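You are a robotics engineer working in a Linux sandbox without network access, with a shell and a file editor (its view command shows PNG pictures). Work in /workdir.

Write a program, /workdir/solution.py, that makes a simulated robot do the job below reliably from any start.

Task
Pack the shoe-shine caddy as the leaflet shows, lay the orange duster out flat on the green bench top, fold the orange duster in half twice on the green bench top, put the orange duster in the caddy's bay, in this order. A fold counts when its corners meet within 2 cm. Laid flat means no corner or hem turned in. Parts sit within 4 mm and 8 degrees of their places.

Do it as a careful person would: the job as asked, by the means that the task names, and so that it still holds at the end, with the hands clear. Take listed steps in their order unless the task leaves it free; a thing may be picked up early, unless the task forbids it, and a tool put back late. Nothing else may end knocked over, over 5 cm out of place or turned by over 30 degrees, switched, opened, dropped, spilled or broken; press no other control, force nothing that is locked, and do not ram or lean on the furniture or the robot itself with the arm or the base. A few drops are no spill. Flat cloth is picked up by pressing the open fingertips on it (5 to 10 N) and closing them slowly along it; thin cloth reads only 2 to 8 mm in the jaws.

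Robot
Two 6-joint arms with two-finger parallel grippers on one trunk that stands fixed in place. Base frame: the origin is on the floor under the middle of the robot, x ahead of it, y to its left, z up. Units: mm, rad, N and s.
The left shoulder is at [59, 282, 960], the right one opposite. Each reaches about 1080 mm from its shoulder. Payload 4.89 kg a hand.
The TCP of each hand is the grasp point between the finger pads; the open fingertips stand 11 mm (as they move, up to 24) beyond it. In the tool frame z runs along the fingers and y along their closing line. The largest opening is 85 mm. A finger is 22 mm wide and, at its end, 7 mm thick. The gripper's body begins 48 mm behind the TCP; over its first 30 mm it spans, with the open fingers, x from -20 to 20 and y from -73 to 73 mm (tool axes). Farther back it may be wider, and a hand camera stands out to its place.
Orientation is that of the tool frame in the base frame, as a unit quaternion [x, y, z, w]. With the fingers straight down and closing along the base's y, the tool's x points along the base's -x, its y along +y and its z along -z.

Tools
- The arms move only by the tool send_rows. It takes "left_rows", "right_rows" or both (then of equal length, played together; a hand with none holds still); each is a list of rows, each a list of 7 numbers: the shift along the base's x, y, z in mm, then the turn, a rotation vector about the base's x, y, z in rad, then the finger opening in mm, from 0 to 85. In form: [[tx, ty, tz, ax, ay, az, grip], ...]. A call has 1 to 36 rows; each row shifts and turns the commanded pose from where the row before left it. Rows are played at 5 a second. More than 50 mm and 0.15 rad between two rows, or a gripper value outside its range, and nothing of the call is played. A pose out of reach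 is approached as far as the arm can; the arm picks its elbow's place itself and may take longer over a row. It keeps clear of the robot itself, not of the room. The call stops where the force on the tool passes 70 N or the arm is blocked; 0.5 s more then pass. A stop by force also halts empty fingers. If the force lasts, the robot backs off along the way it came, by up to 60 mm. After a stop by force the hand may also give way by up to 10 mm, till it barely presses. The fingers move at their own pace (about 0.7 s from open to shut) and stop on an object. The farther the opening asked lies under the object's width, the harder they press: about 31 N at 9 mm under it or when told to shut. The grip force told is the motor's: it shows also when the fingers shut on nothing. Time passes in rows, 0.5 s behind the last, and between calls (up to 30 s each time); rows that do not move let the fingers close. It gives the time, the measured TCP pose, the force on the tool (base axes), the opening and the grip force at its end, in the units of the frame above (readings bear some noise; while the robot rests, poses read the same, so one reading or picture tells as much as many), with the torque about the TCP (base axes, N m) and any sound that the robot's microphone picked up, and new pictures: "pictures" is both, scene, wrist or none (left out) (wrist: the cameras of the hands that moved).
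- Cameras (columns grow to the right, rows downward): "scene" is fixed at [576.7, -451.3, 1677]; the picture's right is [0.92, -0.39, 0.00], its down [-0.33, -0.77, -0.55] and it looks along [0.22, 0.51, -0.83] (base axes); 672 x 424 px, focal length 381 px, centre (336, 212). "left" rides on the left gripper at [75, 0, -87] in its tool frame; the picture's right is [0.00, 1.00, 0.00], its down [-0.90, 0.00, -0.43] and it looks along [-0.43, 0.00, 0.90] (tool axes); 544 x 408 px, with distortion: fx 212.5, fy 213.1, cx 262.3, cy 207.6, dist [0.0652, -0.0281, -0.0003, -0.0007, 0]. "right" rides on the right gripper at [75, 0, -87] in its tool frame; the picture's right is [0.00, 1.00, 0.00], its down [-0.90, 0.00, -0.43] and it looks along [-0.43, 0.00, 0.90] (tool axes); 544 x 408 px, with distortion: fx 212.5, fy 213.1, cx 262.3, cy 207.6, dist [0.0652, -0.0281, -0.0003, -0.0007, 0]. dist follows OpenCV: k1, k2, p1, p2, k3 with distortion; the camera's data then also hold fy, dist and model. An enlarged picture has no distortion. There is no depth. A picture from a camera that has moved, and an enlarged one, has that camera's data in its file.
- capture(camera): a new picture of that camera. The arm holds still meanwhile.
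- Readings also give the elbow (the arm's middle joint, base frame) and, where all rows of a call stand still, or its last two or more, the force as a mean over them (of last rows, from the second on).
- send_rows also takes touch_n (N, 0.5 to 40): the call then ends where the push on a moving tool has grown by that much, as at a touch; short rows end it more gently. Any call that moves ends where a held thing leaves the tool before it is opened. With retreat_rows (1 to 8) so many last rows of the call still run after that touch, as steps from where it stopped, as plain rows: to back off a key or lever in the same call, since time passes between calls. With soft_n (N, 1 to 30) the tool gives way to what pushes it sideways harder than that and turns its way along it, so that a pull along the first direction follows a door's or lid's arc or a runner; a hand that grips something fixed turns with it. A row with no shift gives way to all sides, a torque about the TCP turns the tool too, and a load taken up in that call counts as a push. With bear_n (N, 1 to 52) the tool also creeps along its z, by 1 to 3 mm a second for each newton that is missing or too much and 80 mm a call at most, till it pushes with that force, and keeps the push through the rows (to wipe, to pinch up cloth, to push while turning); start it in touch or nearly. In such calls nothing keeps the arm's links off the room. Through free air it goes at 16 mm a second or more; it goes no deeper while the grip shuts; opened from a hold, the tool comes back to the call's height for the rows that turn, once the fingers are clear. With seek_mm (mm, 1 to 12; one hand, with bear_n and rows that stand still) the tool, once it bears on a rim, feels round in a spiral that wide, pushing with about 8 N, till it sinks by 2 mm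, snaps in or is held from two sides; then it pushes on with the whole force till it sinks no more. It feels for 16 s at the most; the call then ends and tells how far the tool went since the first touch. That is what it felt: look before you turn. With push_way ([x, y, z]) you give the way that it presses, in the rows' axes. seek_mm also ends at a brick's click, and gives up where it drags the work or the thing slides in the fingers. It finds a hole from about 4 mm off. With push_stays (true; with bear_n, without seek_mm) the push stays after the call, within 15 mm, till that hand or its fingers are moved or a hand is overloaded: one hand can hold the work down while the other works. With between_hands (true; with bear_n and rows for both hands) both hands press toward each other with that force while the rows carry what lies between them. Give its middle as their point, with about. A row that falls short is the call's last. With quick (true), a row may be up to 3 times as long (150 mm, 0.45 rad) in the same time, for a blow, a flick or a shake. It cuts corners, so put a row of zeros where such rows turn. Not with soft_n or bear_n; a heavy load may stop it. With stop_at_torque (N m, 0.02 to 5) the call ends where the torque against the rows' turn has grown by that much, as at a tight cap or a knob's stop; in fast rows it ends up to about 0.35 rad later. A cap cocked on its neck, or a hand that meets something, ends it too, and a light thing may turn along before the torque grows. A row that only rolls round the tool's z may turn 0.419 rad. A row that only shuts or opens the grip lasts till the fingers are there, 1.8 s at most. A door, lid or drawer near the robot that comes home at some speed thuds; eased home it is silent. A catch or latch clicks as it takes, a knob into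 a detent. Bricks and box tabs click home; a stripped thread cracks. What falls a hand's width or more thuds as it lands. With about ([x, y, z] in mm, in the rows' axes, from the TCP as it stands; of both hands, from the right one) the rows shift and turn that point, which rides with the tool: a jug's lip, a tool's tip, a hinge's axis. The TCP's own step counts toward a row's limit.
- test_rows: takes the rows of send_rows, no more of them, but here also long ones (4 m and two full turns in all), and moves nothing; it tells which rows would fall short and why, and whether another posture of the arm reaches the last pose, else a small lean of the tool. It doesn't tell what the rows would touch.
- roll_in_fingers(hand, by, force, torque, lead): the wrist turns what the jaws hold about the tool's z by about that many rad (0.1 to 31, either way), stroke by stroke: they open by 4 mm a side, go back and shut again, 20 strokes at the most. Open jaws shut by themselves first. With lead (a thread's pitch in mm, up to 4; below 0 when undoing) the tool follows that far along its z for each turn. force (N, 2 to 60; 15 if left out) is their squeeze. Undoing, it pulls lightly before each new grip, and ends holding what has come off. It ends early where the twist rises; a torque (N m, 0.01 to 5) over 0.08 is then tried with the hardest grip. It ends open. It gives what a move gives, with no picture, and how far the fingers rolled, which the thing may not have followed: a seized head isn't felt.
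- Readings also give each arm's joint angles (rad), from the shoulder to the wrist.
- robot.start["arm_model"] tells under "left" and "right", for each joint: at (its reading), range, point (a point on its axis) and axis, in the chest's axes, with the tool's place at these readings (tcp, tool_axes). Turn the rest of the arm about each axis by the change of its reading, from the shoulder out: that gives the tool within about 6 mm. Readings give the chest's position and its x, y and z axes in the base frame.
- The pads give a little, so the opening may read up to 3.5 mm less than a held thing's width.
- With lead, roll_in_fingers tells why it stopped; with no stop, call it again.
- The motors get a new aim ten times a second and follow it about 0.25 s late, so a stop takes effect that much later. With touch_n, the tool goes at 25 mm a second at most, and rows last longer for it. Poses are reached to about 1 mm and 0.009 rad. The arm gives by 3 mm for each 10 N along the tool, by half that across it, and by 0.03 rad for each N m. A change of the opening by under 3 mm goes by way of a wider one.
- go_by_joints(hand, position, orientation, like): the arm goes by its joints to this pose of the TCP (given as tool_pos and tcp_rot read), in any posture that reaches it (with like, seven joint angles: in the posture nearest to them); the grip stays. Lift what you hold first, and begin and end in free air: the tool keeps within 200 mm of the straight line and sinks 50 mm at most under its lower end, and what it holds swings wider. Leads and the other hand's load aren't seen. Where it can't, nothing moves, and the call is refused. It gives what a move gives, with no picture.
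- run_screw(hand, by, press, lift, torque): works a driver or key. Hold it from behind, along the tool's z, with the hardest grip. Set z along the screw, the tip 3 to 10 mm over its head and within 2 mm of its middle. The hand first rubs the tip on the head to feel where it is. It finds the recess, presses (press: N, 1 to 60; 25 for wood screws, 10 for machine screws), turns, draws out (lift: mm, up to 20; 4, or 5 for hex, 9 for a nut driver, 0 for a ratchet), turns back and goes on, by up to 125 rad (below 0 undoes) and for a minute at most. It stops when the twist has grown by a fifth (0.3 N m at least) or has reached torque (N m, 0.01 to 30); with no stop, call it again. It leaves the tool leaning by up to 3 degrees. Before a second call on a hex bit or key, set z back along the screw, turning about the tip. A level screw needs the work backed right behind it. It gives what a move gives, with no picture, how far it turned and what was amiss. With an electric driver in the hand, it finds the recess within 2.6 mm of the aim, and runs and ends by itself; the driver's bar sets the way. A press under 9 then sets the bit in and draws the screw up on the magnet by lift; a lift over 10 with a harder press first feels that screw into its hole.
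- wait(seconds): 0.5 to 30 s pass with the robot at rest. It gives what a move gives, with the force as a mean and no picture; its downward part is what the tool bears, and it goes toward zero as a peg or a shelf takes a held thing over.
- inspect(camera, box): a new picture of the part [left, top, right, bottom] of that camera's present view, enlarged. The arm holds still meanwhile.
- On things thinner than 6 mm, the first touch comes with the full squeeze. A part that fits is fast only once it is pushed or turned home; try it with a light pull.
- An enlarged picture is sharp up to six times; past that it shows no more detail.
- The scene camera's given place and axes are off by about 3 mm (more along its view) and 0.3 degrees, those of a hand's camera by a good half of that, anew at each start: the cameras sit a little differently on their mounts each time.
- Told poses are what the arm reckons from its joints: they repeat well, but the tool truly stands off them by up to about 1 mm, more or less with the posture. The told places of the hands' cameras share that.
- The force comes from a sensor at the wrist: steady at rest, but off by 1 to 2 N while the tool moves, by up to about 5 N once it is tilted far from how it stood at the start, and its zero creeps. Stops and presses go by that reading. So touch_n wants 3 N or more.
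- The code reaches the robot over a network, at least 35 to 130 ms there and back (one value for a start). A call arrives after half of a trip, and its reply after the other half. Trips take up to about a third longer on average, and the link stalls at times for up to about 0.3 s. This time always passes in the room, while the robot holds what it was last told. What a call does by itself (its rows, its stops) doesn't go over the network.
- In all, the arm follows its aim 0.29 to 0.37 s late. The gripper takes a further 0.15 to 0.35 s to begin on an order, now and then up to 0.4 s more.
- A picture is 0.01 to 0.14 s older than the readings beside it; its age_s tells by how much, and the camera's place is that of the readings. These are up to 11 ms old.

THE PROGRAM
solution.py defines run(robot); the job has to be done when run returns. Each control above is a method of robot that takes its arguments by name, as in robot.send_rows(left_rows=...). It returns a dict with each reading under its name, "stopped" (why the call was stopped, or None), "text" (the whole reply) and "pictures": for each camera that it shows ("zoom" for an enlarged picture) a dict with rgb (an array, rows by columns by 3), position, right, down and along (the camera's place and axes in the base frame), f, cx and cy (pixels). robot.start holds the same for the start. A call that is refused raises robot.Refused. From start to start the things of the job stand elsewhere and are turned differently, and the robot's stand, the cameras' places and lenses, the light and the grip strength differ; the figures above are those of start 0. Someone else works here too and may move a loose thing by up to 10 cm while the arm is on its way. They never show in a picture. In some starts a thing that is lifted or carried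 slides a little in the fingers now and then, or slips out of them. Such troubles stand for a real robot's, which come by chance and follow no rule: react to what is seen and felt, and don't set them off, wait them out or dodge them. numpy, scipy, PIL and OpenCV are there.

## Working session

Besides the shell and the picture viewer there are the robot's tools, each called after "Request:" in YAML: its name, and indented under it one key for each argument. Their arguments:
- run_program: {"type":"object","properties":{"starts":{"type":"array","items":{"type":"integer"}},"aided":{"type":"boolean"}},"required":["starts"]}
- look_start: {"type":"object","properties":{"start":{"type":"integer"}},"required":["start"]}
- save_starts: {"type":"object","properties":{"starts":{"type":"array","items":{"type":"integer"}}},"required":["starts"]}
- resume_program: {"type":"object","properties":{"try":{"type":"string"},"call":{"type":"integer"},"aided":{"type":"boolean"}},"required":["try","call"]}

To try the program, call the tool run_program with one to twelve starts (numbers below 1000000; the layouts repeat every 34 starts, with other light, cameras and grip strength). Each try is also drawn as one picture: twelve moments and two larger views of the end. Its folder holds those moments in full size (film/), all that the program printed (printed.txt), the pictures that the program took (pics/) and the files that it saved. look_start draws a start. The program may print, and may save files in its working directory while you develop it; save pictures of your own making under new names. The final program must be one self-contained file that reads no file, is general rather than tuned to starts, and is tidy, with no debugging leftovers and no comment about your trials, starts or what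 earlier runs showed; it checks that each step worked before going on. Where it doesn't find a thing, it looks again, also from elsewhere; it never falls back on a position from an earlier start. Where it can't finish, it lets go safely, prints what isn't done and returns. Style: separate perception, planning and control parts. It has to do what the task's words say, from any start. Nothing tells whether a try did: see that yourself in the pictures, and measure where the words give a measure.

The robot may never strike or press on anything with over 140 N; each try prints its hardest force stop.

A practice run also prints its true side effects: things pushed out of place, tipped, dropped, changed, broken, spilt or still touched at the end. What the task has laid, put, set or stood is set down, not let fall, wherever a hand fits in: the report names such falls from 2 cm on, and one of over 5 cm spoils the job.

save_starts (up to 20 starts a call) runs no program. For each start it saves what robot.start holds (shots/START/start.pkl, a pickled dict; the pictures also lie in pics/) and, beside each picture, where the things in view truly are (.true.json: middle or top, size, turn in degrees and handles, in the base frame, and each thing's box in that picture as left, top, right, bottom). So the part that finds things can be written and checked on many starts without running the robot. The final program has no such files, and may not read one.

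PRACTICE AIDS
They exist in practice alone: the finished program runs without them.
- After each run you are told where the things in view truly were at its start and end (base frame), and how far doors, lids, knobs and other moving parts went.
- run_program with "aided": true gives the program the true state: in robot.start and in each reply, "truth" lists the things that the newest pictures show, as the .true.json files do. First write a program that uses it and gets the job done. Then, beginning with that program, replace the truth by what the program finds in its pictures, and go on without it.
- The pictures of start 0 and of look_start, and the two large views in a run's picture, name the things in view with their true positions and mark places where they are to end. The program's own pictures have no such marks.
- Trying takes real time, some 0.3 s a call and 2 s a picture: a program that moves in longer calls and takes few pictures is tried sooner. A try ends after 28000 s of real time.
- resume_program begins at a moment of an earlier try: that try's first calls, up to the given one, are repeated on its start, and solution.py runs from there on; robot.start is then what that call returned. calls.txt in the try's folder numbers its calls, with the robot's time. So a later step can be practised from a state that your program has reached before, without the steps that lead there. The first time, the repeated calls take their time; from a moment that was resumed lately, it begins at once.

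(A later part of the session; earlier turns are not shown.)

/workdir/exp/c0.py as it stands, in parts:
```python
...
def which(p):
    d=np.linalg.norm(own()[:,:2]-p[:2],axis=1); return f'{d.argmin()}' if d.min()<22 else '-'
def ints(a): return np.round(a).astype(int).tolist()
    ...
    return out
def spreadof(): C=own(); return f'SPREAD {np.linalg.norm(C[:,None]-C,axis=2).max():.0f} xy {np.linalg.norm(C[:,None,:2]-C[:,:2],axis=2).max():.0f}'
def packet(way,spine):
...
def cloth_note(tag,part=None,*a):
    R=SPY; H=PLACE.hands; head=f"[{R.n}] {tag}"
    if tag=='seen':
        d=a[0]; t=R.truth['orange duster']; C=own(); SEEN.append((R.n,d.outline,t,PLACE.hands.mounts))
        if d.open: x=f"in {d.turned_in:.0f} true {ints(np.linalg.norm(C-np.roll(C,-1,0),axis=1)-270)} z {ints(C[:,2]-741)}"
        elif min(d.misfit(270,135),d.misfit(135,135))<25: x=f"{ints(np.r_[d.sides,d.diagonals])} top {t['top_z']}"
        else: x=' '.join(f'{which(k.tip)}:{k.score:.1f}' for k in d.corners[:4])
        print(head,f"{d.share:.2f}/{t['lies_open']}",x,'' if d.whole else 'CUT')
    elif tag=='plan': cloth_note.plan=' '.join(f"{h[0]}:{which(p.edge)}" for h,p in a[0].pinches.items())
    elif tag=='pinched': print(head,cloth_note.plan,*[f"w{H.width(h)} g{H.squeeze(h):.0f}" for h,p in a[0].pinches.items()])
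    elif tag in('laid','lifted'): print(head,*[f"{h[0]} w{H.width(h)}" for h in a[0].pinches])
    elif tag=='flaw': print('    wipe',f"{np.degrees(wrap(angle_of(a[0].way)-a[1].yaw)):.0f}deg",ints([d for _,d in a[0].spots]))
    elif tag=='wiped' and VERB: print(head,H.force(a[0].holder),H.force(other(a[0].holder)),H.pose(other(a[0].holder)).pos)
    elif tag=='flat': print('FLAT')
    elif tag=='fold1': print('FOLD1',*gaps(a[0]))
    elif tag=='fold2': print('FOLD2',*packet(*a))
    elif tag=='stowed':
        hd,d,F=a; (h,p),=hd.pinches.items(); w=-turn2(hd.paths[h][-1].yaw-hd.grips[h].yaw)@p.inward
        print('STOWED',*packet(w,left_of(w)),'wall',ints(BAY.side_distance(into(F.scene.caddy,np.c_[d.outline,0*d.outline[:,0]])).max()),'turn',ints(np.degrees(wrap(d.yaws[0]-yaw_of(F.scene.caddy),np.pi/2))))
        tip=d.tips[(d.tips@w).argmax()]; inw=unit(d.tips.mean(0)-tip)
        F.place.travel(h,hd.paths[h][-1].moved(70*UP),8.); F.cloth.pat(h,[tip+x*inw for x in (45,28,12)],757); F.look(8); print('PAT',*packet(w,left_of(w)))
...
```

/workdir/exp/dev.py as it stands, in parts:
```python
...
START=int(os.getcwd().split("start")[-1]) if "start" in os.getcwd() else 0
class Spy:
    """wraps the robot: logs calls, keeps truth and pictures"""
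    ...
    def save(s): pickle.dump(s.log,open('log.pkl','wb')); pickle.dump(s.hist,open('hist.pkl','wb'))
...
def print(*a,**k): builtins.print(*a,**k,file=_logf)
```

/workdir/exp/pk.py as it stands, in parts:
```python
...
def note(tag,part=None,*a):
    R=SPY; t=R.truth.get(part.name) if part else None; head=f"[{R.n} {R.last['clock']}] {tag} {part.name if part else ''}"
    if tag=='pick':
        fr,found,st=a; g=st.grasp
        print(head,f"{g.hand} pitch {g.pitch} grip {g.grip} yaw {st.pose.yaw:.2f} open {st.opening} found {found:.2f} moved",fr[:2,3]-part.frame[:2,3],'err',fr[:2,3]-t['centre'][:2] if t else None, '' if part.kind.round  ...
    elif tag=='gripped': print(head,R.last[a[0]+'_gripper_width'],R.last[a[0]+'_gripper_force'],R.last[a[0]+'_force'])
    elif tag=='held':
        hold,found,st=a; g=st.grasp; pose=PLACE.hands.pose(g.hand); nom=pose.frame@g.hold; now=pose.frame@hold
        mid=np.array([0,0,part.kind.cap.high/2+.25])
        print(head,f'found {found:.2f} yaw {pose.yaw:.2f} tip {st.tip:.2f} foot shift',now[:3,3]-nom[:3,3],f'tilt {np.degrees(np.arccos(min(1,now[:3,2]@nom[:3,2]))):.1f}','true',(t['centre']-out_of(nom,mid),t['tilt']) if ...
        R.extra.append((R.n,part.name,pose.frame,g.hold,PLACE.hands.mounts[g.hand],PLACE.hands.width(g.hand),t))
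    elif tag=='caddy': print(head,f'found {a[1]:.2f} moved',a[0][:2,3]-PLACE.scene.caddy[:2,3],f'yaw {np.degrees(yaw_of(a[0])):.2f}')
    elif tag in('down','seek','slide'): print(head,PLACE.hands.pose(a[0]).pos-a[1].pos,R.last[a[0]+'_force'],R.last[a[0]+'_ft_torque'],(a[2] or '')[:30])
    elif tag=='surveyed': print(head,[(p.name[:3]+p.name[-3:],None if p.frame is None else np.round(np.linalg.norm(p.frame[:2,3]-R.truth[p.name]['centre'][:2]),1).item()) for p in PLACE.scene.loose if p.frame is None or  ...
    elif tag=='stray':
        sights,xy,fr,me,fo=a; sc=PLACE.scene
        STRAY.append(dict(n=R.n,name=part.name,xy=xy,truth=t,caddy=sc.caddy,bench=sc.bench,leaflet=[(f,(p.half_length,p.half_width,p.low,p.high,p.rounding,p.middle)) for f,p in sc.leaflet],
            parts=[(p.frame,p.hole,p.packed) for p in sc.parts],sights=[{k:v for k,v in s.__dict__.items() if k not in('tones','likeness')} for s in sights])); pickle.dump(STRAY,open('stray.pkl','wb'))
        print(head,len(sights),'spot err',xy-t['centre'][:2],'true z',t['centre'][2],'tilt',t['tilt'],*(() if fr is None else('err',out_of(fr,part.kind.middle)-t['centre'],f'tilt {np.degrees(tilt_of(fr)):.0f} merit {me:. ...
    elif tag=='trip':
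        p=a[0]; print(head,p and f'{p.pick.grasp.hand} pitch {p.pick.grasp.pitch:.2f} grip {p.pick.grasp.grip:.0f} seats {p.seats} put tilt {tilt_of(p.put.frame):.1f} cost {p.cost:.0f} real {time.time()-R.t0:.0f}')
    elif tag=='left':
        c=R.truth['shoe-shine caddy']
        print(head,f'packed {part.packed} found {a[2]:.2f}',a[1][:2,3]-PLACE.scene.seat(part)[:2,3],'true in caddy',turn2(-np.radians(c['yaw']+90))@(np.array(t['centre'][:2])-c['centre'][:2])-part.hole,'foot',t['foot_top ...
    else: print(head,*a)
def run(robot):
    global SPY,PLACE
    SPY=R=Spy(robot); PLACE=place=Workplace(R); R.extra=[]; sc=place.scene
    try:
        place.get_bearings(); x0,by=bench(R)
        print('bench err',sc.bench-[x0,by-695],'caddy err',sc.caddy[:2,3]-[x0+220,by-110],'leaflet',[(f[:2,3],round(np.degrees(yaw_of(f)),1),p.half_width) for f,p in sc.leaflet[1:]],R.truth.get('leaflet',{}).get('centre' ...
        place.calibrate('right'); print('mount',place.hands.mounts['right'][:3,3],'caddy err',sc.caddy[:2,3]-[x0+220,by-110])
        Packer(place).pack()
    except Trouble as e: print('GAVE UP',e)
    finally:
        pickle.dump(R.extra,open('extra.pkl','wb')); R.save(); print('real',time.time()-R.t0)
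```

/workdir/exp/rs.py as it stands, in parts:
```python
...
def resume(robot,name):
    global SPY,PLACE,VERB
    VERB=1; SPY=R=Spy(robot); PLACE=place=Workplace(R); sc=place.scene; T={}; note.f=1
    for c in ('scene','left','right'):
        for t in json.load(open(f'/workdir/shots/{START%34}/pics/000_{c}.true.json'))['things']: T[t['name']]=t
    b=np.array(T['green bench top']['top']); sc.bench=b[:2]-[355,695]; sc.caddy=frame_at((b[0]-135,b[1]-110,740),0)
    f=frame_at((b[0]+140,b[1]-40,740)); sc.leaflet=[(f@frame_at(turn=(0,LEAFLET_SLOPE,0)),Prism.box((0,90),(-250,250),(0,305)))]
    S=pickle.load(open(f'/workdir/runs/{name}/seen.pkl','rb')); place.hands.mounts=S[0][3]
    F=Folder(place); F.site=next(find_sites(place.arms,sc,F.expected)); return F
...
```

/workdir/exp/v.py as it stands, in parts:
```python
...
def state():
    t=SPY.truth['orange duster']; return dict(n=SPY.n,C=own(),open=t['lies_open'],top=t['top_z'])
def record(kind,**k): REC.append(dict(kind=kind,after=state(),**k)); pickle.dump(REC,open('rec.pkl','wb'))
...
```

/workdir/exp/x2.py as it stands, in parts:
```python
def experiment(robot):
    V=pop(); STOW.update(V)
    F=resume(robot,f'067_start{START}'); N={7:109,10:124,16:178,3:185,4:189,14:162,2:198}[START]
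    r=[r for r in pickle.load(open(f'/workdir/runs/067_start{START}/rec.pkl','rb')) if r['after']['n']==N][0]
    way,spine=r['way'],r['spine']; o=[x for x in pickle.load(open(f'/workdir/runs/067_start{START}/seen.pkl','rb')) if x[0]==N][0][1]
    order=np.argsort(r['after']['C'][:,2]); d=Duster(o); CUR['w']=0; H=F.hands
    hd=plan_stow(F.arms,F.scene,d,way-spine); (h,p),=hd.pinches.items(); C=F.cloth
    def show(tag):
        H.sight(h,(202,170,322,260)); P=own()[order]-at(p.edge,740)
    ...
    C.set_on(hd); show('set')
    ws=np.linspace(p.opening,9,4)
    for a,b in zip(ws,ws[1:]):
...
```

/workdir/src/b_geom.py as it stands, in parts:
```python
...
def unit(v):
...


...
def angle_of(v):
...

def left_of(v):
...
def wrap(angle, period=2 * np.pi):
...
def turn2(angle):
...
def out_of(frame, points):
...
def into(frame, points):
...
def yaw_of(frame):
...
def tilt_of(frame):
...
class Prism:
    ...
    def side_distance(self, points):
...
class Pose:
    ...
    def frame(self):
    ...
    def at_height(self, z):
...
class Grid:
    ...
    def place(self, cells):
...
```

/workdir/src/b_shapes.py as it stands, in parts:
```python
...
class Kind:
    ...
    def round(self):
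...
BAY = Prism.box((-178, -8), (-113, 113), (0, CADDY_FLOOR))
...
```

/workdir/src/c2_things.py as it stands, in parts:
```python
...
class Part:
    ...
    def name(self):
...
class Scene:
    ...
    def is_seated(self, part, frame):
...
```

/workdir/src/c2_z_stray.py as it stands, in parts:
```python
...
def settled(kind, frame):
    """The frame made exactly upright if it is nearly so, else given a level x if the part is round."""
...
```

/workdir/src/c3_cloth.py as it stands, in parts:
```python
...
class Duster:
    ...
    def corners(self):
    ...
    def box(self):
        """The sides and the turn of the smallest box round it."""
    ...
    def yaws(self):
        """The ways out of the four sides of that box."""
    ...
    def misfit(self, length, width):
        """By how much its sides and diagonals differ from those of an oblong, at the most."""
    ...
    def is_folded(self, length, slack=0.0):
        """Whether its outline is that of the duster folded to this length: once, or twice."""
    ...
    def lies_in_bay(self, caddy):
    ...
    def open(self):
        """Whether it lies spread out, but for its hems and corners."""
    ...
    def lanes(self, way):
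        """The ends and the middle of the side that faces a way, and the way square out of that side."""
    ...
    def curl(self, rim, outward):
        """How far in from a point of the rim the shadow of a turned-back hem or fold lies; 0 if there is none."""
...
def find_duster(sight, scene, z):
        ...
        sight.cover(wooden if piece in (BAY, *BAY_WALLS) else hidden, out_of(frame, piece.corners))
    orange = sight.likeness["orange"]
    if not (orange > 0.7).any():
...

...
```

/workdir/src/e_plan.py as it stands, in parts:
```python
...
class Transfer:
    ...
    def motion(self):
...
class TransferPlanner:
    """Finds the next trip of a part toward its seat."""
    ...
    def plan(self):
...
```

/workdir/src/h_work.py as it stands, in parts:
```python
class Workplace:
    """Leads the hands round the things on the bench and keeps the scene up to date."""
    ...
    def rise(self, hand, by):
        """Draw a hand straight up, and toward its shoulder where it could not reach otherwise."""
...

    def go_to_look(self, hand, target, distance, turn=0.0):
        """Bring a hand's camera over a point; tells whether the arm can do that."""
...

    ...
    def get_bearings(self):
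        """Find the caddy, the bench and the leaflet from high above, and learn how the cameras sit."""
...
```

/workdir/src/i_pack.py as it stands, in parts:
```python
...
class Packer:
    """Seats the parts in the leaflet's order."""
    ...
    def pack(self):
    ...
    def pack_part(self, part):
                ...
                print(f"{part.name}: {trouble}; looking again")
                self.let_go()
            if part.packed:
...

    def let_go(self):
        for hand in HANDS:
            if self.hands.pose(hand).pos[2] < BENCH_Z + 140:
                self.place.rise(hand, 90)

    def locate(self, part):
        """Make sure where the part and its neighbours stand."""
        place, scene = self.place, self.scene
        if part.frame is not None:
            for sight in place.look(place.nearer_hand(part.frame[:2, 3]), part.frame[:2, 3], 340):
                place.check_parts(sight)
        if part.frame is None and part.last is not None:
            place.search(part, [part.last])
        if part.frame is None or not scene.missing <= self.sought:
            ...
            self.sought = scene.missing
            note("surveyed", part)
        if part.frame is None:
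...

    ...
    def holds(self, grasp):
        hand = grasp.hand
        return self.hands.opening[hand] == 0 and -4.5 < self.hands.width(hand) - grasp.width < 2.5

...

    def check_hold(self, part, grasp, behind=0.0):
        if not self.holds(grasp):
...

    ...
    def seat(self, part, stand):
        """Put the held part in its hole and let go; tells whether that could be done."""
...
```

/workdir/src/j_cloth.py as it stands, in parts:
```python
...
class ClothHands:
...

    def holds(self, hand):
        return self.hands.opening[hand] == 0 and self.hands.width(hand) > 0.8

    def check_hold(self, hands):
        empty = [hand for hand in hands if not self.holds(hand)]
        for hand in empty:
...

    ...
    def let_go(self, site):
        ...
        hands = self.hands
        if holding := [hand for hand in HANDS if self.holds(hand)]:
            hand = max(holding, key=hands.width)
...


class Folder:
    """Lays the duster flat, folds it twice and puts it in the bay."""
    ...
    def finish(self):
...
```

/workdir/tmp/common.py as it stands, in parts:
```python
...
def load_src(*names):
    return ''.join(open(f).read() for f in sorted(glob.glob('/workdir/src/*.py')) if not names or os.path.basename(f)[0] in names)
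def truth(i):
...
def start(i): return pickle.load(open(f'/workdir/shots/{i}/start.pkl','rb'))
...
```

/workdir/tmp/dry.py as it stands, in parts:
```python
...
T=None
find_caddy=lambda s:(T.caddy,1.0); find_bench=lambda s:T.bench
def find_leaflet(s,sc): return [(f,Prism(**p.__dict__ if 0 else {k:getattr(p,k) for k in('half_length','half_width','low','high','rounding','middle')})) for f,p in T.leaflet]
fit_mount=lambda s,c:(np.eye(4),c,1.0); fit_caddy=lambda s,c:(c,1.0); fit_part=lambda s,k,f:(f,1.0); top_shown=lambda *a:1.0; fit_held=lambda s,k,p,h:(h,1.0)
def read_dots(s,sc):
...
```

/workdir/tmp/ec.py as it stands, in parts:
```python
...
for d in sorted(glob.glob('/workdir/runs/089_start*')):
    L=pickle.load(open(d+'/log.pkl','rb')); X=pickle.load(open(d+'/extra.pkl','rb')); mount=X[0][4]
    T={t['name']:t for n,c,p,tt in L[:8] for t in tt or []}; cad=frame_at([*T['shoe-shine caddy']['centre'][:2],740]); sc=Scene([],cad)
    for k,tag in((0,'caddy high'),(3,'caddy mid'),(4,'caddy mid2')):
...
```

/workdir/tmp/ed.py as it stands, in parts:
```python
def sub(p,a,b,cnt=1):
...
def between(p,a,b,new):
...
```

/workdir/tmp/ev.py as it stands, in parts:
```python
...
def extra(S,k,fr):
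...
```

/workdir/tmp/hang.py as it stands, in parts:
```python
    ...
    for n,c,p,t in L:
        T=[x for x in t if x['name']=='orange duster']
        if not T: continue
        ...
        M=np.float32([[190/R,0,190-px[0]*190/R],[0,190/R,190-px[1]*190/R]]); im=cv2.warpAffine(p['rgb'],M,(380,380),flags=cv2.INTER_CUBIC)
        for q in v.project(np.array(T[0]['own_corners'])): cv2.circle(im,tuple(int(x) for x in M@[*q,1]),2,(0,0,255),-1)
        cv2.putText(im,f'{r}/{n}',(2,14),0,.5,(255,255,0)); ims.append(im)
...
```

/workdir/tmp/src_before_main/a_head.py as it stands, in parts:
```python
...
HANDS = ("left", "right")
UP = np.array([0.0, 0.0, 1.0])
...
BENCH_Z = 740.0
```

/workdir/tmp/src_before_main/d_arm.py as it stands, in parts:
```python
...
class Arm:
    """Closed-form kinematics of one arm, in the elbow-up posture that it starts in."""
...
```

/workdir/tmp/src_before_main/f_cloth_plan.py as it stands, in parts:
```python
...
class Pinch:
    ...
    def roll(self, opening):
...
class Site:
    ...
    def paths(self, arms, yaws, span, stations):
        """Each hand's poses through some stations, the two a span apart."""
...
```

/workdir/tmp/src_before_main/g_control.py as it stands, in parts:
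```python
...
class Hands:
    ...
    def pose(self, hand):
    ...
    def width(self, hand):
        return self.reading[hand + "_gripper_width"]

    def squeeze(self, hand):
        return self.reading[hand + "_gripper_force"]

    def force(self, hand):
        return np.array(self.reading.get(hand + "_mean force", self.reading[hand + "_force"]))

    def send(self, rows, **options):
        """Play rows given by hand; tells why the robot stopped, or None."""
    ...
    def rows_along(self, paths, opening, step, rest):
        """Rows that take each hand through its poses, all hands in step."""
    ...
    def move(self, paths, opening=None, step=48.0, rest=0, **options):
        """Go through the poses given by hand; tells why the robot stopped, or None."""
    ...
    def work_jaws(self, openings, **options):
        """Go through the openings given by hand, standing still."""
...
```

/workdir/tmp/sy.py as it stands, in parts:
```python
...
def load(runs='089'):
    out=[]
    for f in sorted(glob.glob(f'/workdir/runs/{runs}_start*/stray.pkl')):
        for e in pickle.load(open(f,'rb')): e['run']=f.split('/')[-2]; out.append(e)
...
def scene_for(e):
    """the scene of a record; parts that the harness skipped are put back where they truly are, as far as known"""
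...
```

```bash
cd /workdir/tmp; python3 - <<'EOF'
from ed import *
P='src/i_pack.py'
between(P,'    def let_go(self):','    def locate(self','')
sub(P,'                self.let_go()','                self.place.let_go()')
sub('src/h_work.py','''    def go_to_look(self''','''    def let_go(self):
        """Lower whatever a hand still holds till it touches, open the jaws, and lift the hands off the work."""
        hands = self.hands
        for hand in HANDS:
            if hands.holds(hand):
                hands.work_jaws({hand: [0, 0]})
            if hands.holds(hand):
                hands.move({hand: [hands.pose(hand).at_height(BENCH_Z + 25)]}, step=10, touch_n=4)
                hands.work_jaws({hand: [min(hands.width(hand) + 12, 85)] * 2})
            if hands.pose(hand).pos[2] < BENCH_Z + 140:
                self.rise(hand, 90)

    def go_to_look(self''')
sub('src/g_control.py','''    def force(self, hand):''','''    def holds(self, hand):
        """Whether the jaws are shut on something."""
        return self.opening[hand] == 0 and self.width(hand) > 0.8

    def force(self, hand):''')
J='src/j_cloth.py'
between(J,'    def holds(self, hand):','    def check_hold','')
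sub(J,'if not self.holds(hand)]','if not self.hands.holds(hand)]')
sub(J,'if self.holds(hand)]','if hands.holds(hand)]')
sub(P,'''        hand = grasp.hand
        return self.hands.opening[hand] == 0 and -4.5 < self.hands.width(hand) - grasp.width < 2.5''','''        return self.hands.holds(grasp.hand) and -4.5 < self.hands.width(grasp.hand) - grasp.width < 2.5''')
EOF
cd /workdir
cat > exp/all.py <<'EOF'
SPY=PLACE=None; STRAY=[]; SEEN=[]; REC=[]; CUR={}; BUDGET=[1500,4200]; VERB=0
np.set_printoptions(precision=1,suppress=True,linewidth=200)
def ints(a): return np.round(a).astype(int).tolist()
def own(): return np.array(SPY.truth['orange duster']['own_corners'])
def which(p):
    d=np.linalg.norm(own()[:,:2]-p[:2],axis=1); return f'{d.argmin()}' if d.min()<22 else '-'
def gaps(way):
    C=own(); pairs=min(([(0,1),(2,3)],[(0,3),(1,2)]),key=lambda ps:sum(np.linalg.norm(C[i]-C[j]) for i,j in ps))
    out=[]
    for i,j in sorted(pairs,key=lambda p:-C[p[0],1]):
        v=(C[i]-C[j])*np.sign(C[i,2]-C[j,2]+1e-3); out.append(ints([v[:2]@way,v[:2]@left_of(way),v[2]]))
    return out
def spreadof(): C=own(); return f'SPREAD {np.linalg.norm(C[:,None]-C,axis=2).max():.0f} xy {np.linalg.norm(C[:,None,:2]-C[:,:2],axis=2).max():.0f}'
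def packet(way,spine):
    C=own(); P=(C-C[C[:,2].argmin()])[np.argsort(C[:,2])]; return spreadof(),ints(np.c_[P[:,:2]@way,P[:,:2]@spine,P[:,2]][1:])
def record(kind,**k):
    t=SPY.truth['orange duster']; REC.append(dict(kind=kind,after=dict(n=SPY.n,C=own(),open=t['lies_open'],top=t['top_z']),**k)); pickle.dump(REC,open('rec.pkl','wb'))
def keep(tag,part,sights,xy):
    sc=PLACE.scene
    STRAY.append(dict(tag=tag,n=SPY.n,name=part.name,xy=xy,truth=SPY.truth.get(part.name),caddy=sc.caddy,bench=sc.bench,leaflet=[(f,(p.half_length,p.half_width,p.low,p.high,p.rounding,p.middle)) for f,p in sc.leaflet],
        parts=[(p.frame,p.hole,p.packed) for p in sc.parts],sights=[{k:v for k,v in s.__dict__.items() if k not in('tones','likeness')} for s in sights])); pickle.dump(STRAY,open('stray.pkl','wb'))
def note(tag,part=None,*a):
    try: note_(tag,part,*a)
    except Exception as e: print('note failed',tag,repr(e))
    if tag in('seen','trip') and (SPY.n>BUDGET[0] or time.time()-SPY.t0>BUDGET[1]): raise KeyError('budget')
def note_(tag,part=None,*a):
    R=SPY; H=PLACE.hands; t=R.truth.get(part.name) if part else None; head=f"[{R.n} {R.last['clock']:.0f} r{time.time()-R.t0:.0f}] {tag} {part.name if part else ''}"
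    if tag=='pick':
        fr,found,st=a; g=st.grasp
        print(head,f"yaw {st.pose.yaw:.2f} open {st.opening} found {found:.2f} moved",fr[:2,3]-part.frame[:2,3],'err',out_of(fr,part.kind.middle)-t['centre'], '' if part.kind.round else f"{np.degrees(wrap(yaw_of(fr)-np.radians(t['yaw']),np.pi)):.1f}")
    elif tag=='gripped': print(head,R.last[a[0]+'_gripper_width'],R.last[a[0]+'_gripper_force'],R.last[a[0]+'_force'])
    elif tag=='held':
        hold,found,st=a; g=st.grasp; pose=H.pose(g.hand); nom=pose.frame@g.hold; now=pose.frame@hold
        print(head,f'found {found:.2f} tip {st.tip:.2f} foot shift',now[:3,3]-nom[:3,3],f'tilt {np.degrees(np.arccos(min(1,now[:3,2]@nom[:3,2]))):.1f}','true',(t['centre']-out_of(nom,g.kind.middle),t['tilt']))
        R.extra.append((R.n,part.name,pose.frame,g.hold,H.mounts[g.hand],H.width(g.hand),t))
    elif tag=='caddy':
        c=R.truth['shoe-shine caddy']; print(head,f'found {a[1]:.2f} moved',a[0][:2,3]-PLACE.scene.caddy[:2,3],'err',a[0][:2,3]-c['centre'][:2],f'yaw {np.degrees(yaw_of(a[0])):.2f}')
    elif tag in('down','seek','slide'): print(head,H.pose(a[0]).pos-a[1].pos,R.last[a[0]+'_force'],R.last[a[0]+'_ft_torque'],(a[2] or '')[:30])
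    elif tag=='surveyed': print(head,[(p.name[:3]+p.name[-3:],None if p.frame is None else np.round(np.linalg.norm(p.frame[:2,3]-R.truth[p.name]['centre'][:2]),1).item()) for p in PLACE.scene.loose if p.frame is None or np.linalg.norm(p.frame[:2,3]-R.truth[p.name]['centre'][:2])>4])
    elif tag=='wide': keep(tag,part,*a); print(head,len(a[0]),'spot err',a[1]-t['centre'][:2],'true z',t['centre'][2],'tilt',t['tilt'])
    elif tag=='cores': pass
    elif tag=='stray':
        sights,xy,fits=a; keep(tag,part,sights,xy)
        print(head,len(sights),'spot err',xy-t['centre'][:2],*[f"| err {out_of(fr,part.kind.middle)-t['centre']} tilt {np.degrees(tilt_of(fr)):.0f} merit {me:.2f} found {fo:.2f}" for fr,me,fo in fits])
    elif tag=='trip':
        p=a[0]; print(head,p and f'{p.pick.grasp.hand} pitch {p.pick.grasp.pitch:.2f} grip {p.pick.grasp.grip:.0f} seats {p.seats} put tilt {tilt_of(p.put.frame):.1f} cost {p.cost:.0f}')
    elif tag=='left':
        c=R.truth['shoe-shine caddy']
        print(head,f'packed {part.packed} found {a[2]:.2f}',a[1][:2,3]-PLACE.scene.seat(part)[:2,3],'true in caddy',turn2(-np.radians(c['yaw']+90))@(np.array(t['centre'][:2])-c['centre'][:2])-part.hole,'foot',t['foot_top_z'][0],'tilt',t['tilt'])
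    elif tag=='seen':
        d=a[0]; t=R.truth['orange duster']; C=own(); SEEN.append((R.n,d.outline,t,H.mounts))
        if d.open: x=f"in {d.turned_in:.0f} true {ints(np.linalg.norm(C-np.roll(C,-1,0),axis=1)-270)} z {ints(C[:,2]-741)}"
        elif min(d.misfit(270,135),d.misfit(135,135))<25: x=f"{ints(np.r_[d.sides,d.diagonals])} box {ints(d.box[0])} top {t['top_z']}"
        else: x=' '.join(f'{which(k.tip)}:{k.score:.1f}' for k in d.corners[:4])
        print(head,f"{d.share:.2f}/{t['lies_open']}",x,'' if d.whole else 'CUT')
    elif tag=='plan': CUR['plan']=' '.join(f"{h[0]}:{which(p.edge)}" for h,p in a[0].pinches.items())
    elif tag=='pinched': print(head,CUR['plan'],*[f"w{H.width(h)} g{H.squeeze(h):.0f}" for h,p in a[0].pinches.items()])
    elif tag=='laid': CUR['w']=H.width(next(iter(a[0].paths))); print(head,CUR['w'])
    elif tag=='flaw': print('    wipe',f"{np.degrees(wrap(angle_of(a[0].way)-a[1].yaw)):.0f}deg",ints([d for _,d in a[0].spots]))
    elif tag=='flat': print('FLAT')
    elif tag=='turned': CUR['spine']=a[1]
    elif tag=='neaten':
        d,way,length,F=a; rims,out=d.lanes(way); curls=[int(d.curl(r,out)) for r in rims]
        if length>200: record('fold1',way=way); print('FOLD1',curls,*gaps(way),d.is_folded(length,F.slack))
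        else: record('fold2',way=way,spine=CUR['spine']); print('FOLD2',curls if (rims[0]-rims[2])@CUR['spine']<0 else curls[::-1],*packet(way,CUR['spine']),d.is_folded(length,F.slack))
    elif tag=='stowed':
        hd,d,F,way,spine=a; (h,p),=hd.pinches.items(); T=turn2(hd.paths[h][-1].yaw-hd.grips[h].yaw); way,spine=T@way,T@spine; record('stow',way=way,spine=spine)
        print('STOWED',*packet(way,spine),'wall',ints(BAY.side_distance(into(F.scene.caddy,np.c_[d.outline,0*d.outline[:,0]])).max()),'turn',ints(np.degrees(wrap(d.yaws[0]-yaw_of(F.scene.caddy),np.pi/2))),d.lies_in_bay(F.scene.caddy))
    else: print(head,*a)
def job(place): Packer(place).pack(); print('PACKED'); Folder(place).finish(); print('DONE')
def run(robot):
    global SPY,PLACE
    SPY=R=Spy(robot); PLACE=place=Workplace(R); R.extra=[]; sc=place.scene
    try:
        place.get_bearings(); b=np.array(R.truth['green bench top']['top'][:2])
        print('bench',b,'err',sc.bench-b+[355,695],'caddy err',sc.caddy[:2,3]-b+[135,110],'leaflet',len(sc.leaflet))
        job(place)
    except (Trouble,KeyError) as e: print('GAVE UP',repr(e))
    except Exception:
        import traceback; print(traceback.format_exc())
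    finally:
        pickle.dump(R.extra,open('extra.pkl','wb')); pickle.dump(SEEN,open('seen.pkl','wb')); R.save(); print('real',time.time()-R.t0)
EOF
cat > exp/drop.py <<'EOF'
RNG=np.random.default_rng(START+1000); DONE=set(); _convey=Packer.convey; _pack_part=Packer.pack_part; Packer.TRIES=7
def convey(self,part,grasp,way):
    if len(way)>3 and part not in DONE:
        DONE.add(part)
        if RNG.random()<0.5:
            H=self.hands; h=grasp.hand; rows=H.rows_along({h:way},{},25,2)[h]; k=int(len(rows)*RNG.uniform(0.25,1.0))-3; k=max(k,0); start=H.pose(h).pos
            rows=rows[:k+4]; rows[k:,6]=min(grasp.width+14,85); H.send({h:rows}); print('DROP',part.name,H.pose(h).pos-self.scene.caddy[:3,3]); self.check_hold(part,grasp,unit(start-H.pose(h).pos)*20)
    _convey(self,part,grasp,way)
def pack_part(self,part):
    try: _pack_part(self,part)
    except Trouble as e: print('SKIPPED',e); self.scene.parts.remove(part)
Packer.convey=convey; Packer.pack_part=pack_part
def job(place): Packer(place).pack(); print('PACKED')
EOF
sed -i 's/src\/\*.py/src\/[a-y]*.py/' tmp/common.py
./mk.sh exp/all.py
cd tmp; sed -i 's/place.get_bearings(); place.calibrate(.right.);/place.get_bearings();/; s/find_caddy=lambda s:/find_caddy=lambda s,c:/; s/fit_caddy=lambda s,c:(c,1.0)/fit_caddy=lambda s,c:(c.caddy,1.0)/' dry.py
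(python3 dry.py 0 1 2 3 4 5 6 7 8 9 > d0.txt 2>&1 &) ; timeout 550 python3 dry.py 10 11 12 13 14 15 16 17 18 19 > d1.txt 2>&1; cat d0.txt d1.txt
```

```text
built
0 ok cpu 34s rows 1224 calls 136 pics 68
1 ok cpu 28s rows 975 calls 118 pics 65
2 ok cpu 31s rows 1096 calls 121 pics 65
3 ok cpu 21s rows 1010 calls 118 pics 65
4 ok cpu 24s rows 984 calls 118 pics 65
5 ok cpu 26s rows 1044 calls 118 pics 65
6 ok cpu 28s rows 1014 calls 119 pics 65
7 ok cpu 23s rows 1039 calls 119 pics 65
8 ok cpu 35s rows 1140 calls 127 pics 65
9 ok cpu 24s rows 1011 calls 120 pics 65
10 ok cpu 21s rows 989 calls 119 pics 65
11 ok cpu 28s rows 1020 calls 119 pics 65
12 ok cpu 27s rows 983 calls 119 pics 65
13 ok cpu 40s rows 1018 calls 120 pics 65
14 ok cpu 29s rows 1053 calls 122 pics 65
15 ok cpu 32s rows 1046 calls 119 pics 65
16 ok cpu 23s rows 971 calls 118 pics 65
17 ok cpu 24s rows 1005 calls 118 pics 65
18 ok cpu 36s rows 1053 calls 118 pics 65
19 ok cpu 22s rows 1029 calls 119 pics 65
```

```bash
cd /workdir/tmp; cat > rp.py <<'EOF'
"""rescue plans, chained offline till the part is seated"""
from sy import *
G=pickle.load(open('good.pkl','rb')); F=pickle.load(open('fits.pkl','rb'))
if len(sys.argv)<2:
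    k=[k for k in F if k[0]=='good'][0]; print(len(G),k,type(F[k]),F[k]); sys.exit()
for i in range(int(sys.argv[1]),len(G),2):
    e=G[i]; sc,part,gone=scene_for(e); fits=F.get(('good',i))
    if not fits: continue
    fr=fits[0][0] if isinstance(fits,list) else fits[0]
    if fr is None or np.linalg.norm(out_of(fr,part.kind.middle)-e['truth']['centre'])>6: continue
    s=int(e['run'].split('start')[1]); arms={h:Arm(start(s%34),h) for h in HANDS}; part.frame=fr; part.packed=False; t0=time.time(); out=[]
    where=ints=np.round(into(sc.caddy,out_of(fr,part.kind.middle))).astype(int).tolist(); t=np.degrees(tilt_of(fr))
    for k in range(6):
        if sc.is_seated(part,part.frame): out.append('seated'); break
        trip=TransferPlanner(arms,sc,part).plan()
        if trip is None: out.append('NO WAY'); break
        g=trip.pick.grasp; out.append(f'{g.hand[0]}{g.pitch:.1f}/{trip.cost:.0f}')
        if trip.seats: out.append('ok'); break
        b=part.frame; part.frame=settled(part.kind,trip.motion@b); part.relayed=not tilt_of(b); out.append(f't{np.degrees(tilt_of(part.frame)):.0f}')
    print(i,s,e['name'],where,f'tilt {t:.0f}',*out,f'{time.time()-t0:.0f}s',flush=True)
EOF
python3 rp.py
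```

```text
93 ('good', 0) <class 'tuple'> (array([[  -0.7,    0. ,   -0.8,  362.4],
       [  -0.8,   -0. ,    0.7, -303. ],
       [   0. ,    1. ,    0. ,  755. ],
       [   0. ,    0. ,    0. ,    1. ]]), np.float64(0.851097454762938), 0.42071197411003236)
```

```bash
cd /workdir/tmp; (timeout 570 python3 rp.py 0 > d0.txt 2>&1 &) ; timeout 570 python3 rp.py 1 > d1.txt 2>&1; sleep 3; sort -n d0.txt d1.txt
```

```text
0 1 black buffing brush [-147, -180, 15] tilt 90 r0.0/1 t90 r0.8/8 t90 r0.8/5 t0 r0.0/1 ok 37s
1 1 black buffing brush [-141, -186, 15] tilt 90 r0.6/23 t90 r0.8/5 t0 r0.0/1 ok 30s
2 1 black buffing brush [-173, -218, 15] tilt 90 r0.6/10 t90 r0.8/5 t0 r0.0/1 ok 30s
3 1 black buffing brush [-169, -221, 15] tilt 90 r-0.8/8 t90 r0.8/5 t0 r0.0/1 ok 31s
4 1 blue cream pot [90, -317, 18] tilt 90 r1.0/4 t0 r0.0/0 ok 10s
5 1 black dauber [54, -187, 12] tilt 90 r0.8/5 t0 r0.0/0 ok 8s
6 1 cream dauber [116, -190, 12] tilt 90 r0.8/5 t0 r0.0/0 ok 7s
7 1 brown wax tin [-110, -327, 13] tilt 0 r-0.2/0 ok 1s
8 1 brown wax tin [-164, -306, 13] tilt 0 r-0.2/0 ok 1s
9 1 brown wax tin [-181, -298, 13] tilt 0 r-0.2/0 ok 1s
10 1 brown wax tin [-201, -294, 13] tilt 0 r-0.2/0 ok 1s
11 10 black buffing brush [127, -50, 40] tilt 0 r0.2/1 ok 2s
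13 10 cream dauber [147, -292, 12] tilt 90 r-1.0/5 t0 r0.0/0 ok 7s
14 10 brown wax tin [38, -40, 35] tilt 0 r0.0/0 ok 0s
15 10 brown wax tin [-161, -341, 26] tilt 90 r-0.8/4 t0 r0.0/0 ok 9s
16 13 brown buffing brush [65, -91, 37] tilt 90 r-0.8/10 t90 r-1.0/6 t0 r-0.8/10 ok 15s
17 13 blue cream pot [26, 0, 35] tilt 73 r-0.8/7 t0 r0.5/2 ok 6s
18 13 blue cream pot [50, -236, 18] tilt 90 r1.0/4 t0 r0.5/2 ok 7s
19 13 red cream pot [63, -169, 18] tilt 90 r-1.0/4 t0 r0.2/0 ok 8s
20 13 red cream pot [-94, 36, 35] tilt 0 r0.2/0 ok 1s
21 13 red cream pot [-93, 35, 35] tilt 0 r0.2/0 ok 1s
22 13 black wax tin [171, -220, 13] tilt 0 r0.5/1 ok 0s
23 13 black wax tin [130, -286, 13] tilt 0 r0.5/1 ok 0s
24 13 black wax tin [75, -326, 26] tilt 90 r-1.0/4 t0 r0.5/1 ok 6s
25 13 cream wax tin [-93, 34, 71] tilt 0 r0.2/1 ok 1s
27 14 black buffing brush [47, -62, 40] tilt 0 l0.5/4 ok 3s
28 14 brown buffing brush [104, -416, 18] tilt 0 r0.2/2 ok 2s
29 14 brown buffing brush [116, -332, 18] tilt 0 r0.2/2 ok 2s
30 14 red cream pot [-54, -270, 23] tilt 0 r0.0/0 ok 0s
31 14 black dauber [118, 1, 36] tilt 54 r1.0/5 t0 r-0.2/0 ok 7s
32 14 black wax tin [20, -206, 13] tilt 0 r0.0/0 ok 0s
33 14 black wax tin [107, -308, 13] tilt 0 r0.0/0 ok 1s
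34 14 black wax tin [105, -317, 13] tilt 0 r0.0/0 ok 0s
35 14 cream wax tin [-75, -169, 13] tilt 0 r0.0/0 ok 1s
36 14 cream wax tin [-89, -359, 13] tilt 0 r0.0/0 ok 0s
37 14 cream wax tin [-128, -337, 26] tilt 90 r-0.8/4 t0 r0.0/0 ok 8s
38 15 black buffing brush [16, -74, 46] tilt 94 r1.0/7 t90 r0.8/4 t0 r-0.8/12 ok 18s
39 15 blue cream pot [136, -206, 18] tilt 90 r-1.6/0 t90 r1.0/4 t0 r0.2/1 ok 27s
40 15 red cream pot [3, -346, 23] tilt 0 r0.0/0 ok 0s
41 15 cream dauber [208, -363, 12] tilt 90 r1.9/2 t90 r0.6/5 t0 r-0.2/0 ok 18s
42 15 cream dauber [-64, -340, 12] tilt 90 r0.8/5 t0 r-0.2/0 ok 5s
43 15 cream wax tin [-95, 38, 25] tilt 0 r-0.2/3 ok 2s
44 15 cream wax tin [-114, 22, 25] tilt 0 r-0.2/3 ok 2s
45 15 cream wax tin [-133, 36, 25] tilt 0 r-0.2/3 ok 2s
46 2 black buffing brush [51, -141, 30] tilt 22 r0.2/1 t0 l0.6/12 ok 8s
47 2 blue cream pot [12, -277, 23] tilt 0 r0.5/1 ok 1s
48 2 black wax tin [-16, -353, 13] tilt 0 r0.2/1 ok 0s
49 2 black wax tin [-36, -330, 13] tilt 0 r0.2/0 ok 0s
50 2 black wax tin [-56, -353, 13] tilt 0 r0.2/0 ok 0s
51 2 cream wax tin [236, -277, 13] tilt 0 r0.5/1 ok 0s
52 3 black buffing brush [132, -163, 15] tilt 90 r-0.6/8 t90 r0.8/5 t0 r0.0/1 ok 23s
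53 3 brown buffing brush [66, -211, 15] tilt 90 r0.6/9 t90 r-1.0/5 t0 r0.0/1 ok 25s
54 3 cream wax tin [134, -291, 13] tilt 0 r0.0/0 ok 0s
55 3 cream wax tin [-123, -318, 13] tilt 0 r0.2/0 ok 1s
56 3 cream wax tin [-160, -344, 26] tilt 90 l-1.0/7 t0 r0.0/0 ok 6s
57 38 black buffing brush [183, -207, 15] tilt 90 r0.0/0 t90 r-0.8/8 t90 r-1.0/5 t0 r0.0/1 ok 31s
58 38 brown buffing brush [59, -260, 18] tilt 0 r0.0/0 ok 1s
59 38 cream wax tin [111, -178, 13] tilt 0 r0.0/0 ok 0s
60 38 cream wax tin [90, -190, 13] tilt 0 r0.0/0 ok 1s
61 40 blue cream pot [-186, -325, 23] tilt 0 r-0.2/0 ok 1s
62 40 red cream pot [101, -88, 35] tilt 0 seated 0s
63 40 cream wax tin [9, -239, 13] tilt 0 r-0.5/2 ok 1s
64 40 cream wax tin [35, -236, 13] tilt 0 r-0.5/2 ok 1s
65 40 cream wax tin [-26, -327, 13] tilt 0 r-0.5/2 ok 1s
66 40 cream wax tin [-46, -343, 26] tilt 90 r0.8/4 t0 r-0.5/2 ok 9s
67 43 black buffing brush [171, -184, 18] tilt 0 r0.0/0 ok 1s
68 43 brown buffing brush [156, -87, 36] tilt 11 r0.0/1 t0 r0.0/1 ok 17s
69 43 blue cream pot [122, -179, 23] tilt 180 r2.3/4 t90 r1.0/4 t0 r0.0/0 ok 32s
70 43 red cream pot [209, -138, 18] tilt 90 r1.0/4 t0 r0.0/0 ok 10s
71 43 cream dauber [30, -340, 28] tilt 0 r0.0/0 ok 1s
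72 43 black wax tin [35, -50, 33] tilt 26 r-0.5/3 t0 r0.0/0 ok 9s
73 43 black wax tin [40, -33, 35] tilt 0 r0.0/0 ok 0s
74 43 black wax tin [24, -52, 35] tilt 0 r0.0/0 ok 0s
75 5 black buffing brush [138, 30, 40] tilt 0 r0.6/2 ok 3s
76 5 brown buffing brush [148, -417, 18] tilt 0 r0.2/0 ok 1s
77 5 brown buffing brush [204, -185, 15] tilt 90 r-0.6/11 t90 r0.8/5 t0 r0.2/1 ok 18s
78 5 brown buffing brush [208, -184, 15] tilt 90 r-0.8/9 t90 r0.8/5 t0 r0.2/1 ok 17s
79 5 black dauber [28, -49, 30] tilt 68 r-1.0/10 t0 r0.0/0 ok 6s
81 5 cream wax tin [-94, 34, 25] tilt 0 r0.0/0 ok 0s
82 7 black buffing brush [155, 32, 37] tilt 0 r0.2/0 ok 2s
83 7 blue cream pot [73, -82, 45] tilt 0 r0.0/0 ok 1s
84 7 black dauber [114, -257, 12] tilt 90 r0.6/5 t0 r0.0/0 ok 7s
85 7 brown dauber [-113, -367, 12] tilt 90 r0.6/5 t0 r0.0/0 ok 7s
86 7 brown dauber [253, -297, 12] tilt 90 NO WAY 3s
87 7 brown wax tin [54, -71, 32] tilt 156 r2.3/3 t90 r0.8/4 t0 r0.0/0 ok 29s
88 7 cream wax tin [-94, 35, 25] tilt 0 r0.0/0 ok 0s
89 7 cream wax tin [-108, 25, 25] tilt 0 r0.0/0 ok 0s
90 7 cream wax tin [-118, 8, 25] tilt 0 r0.0/0 ok 0s
91 7 cream wax tin [-139, -5, 25] tilt 0 r0.0/0 ok 0s
92 7 cream wax tin [-151, -21, 25] tilt 0 r0.0/0 ok 0s
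```

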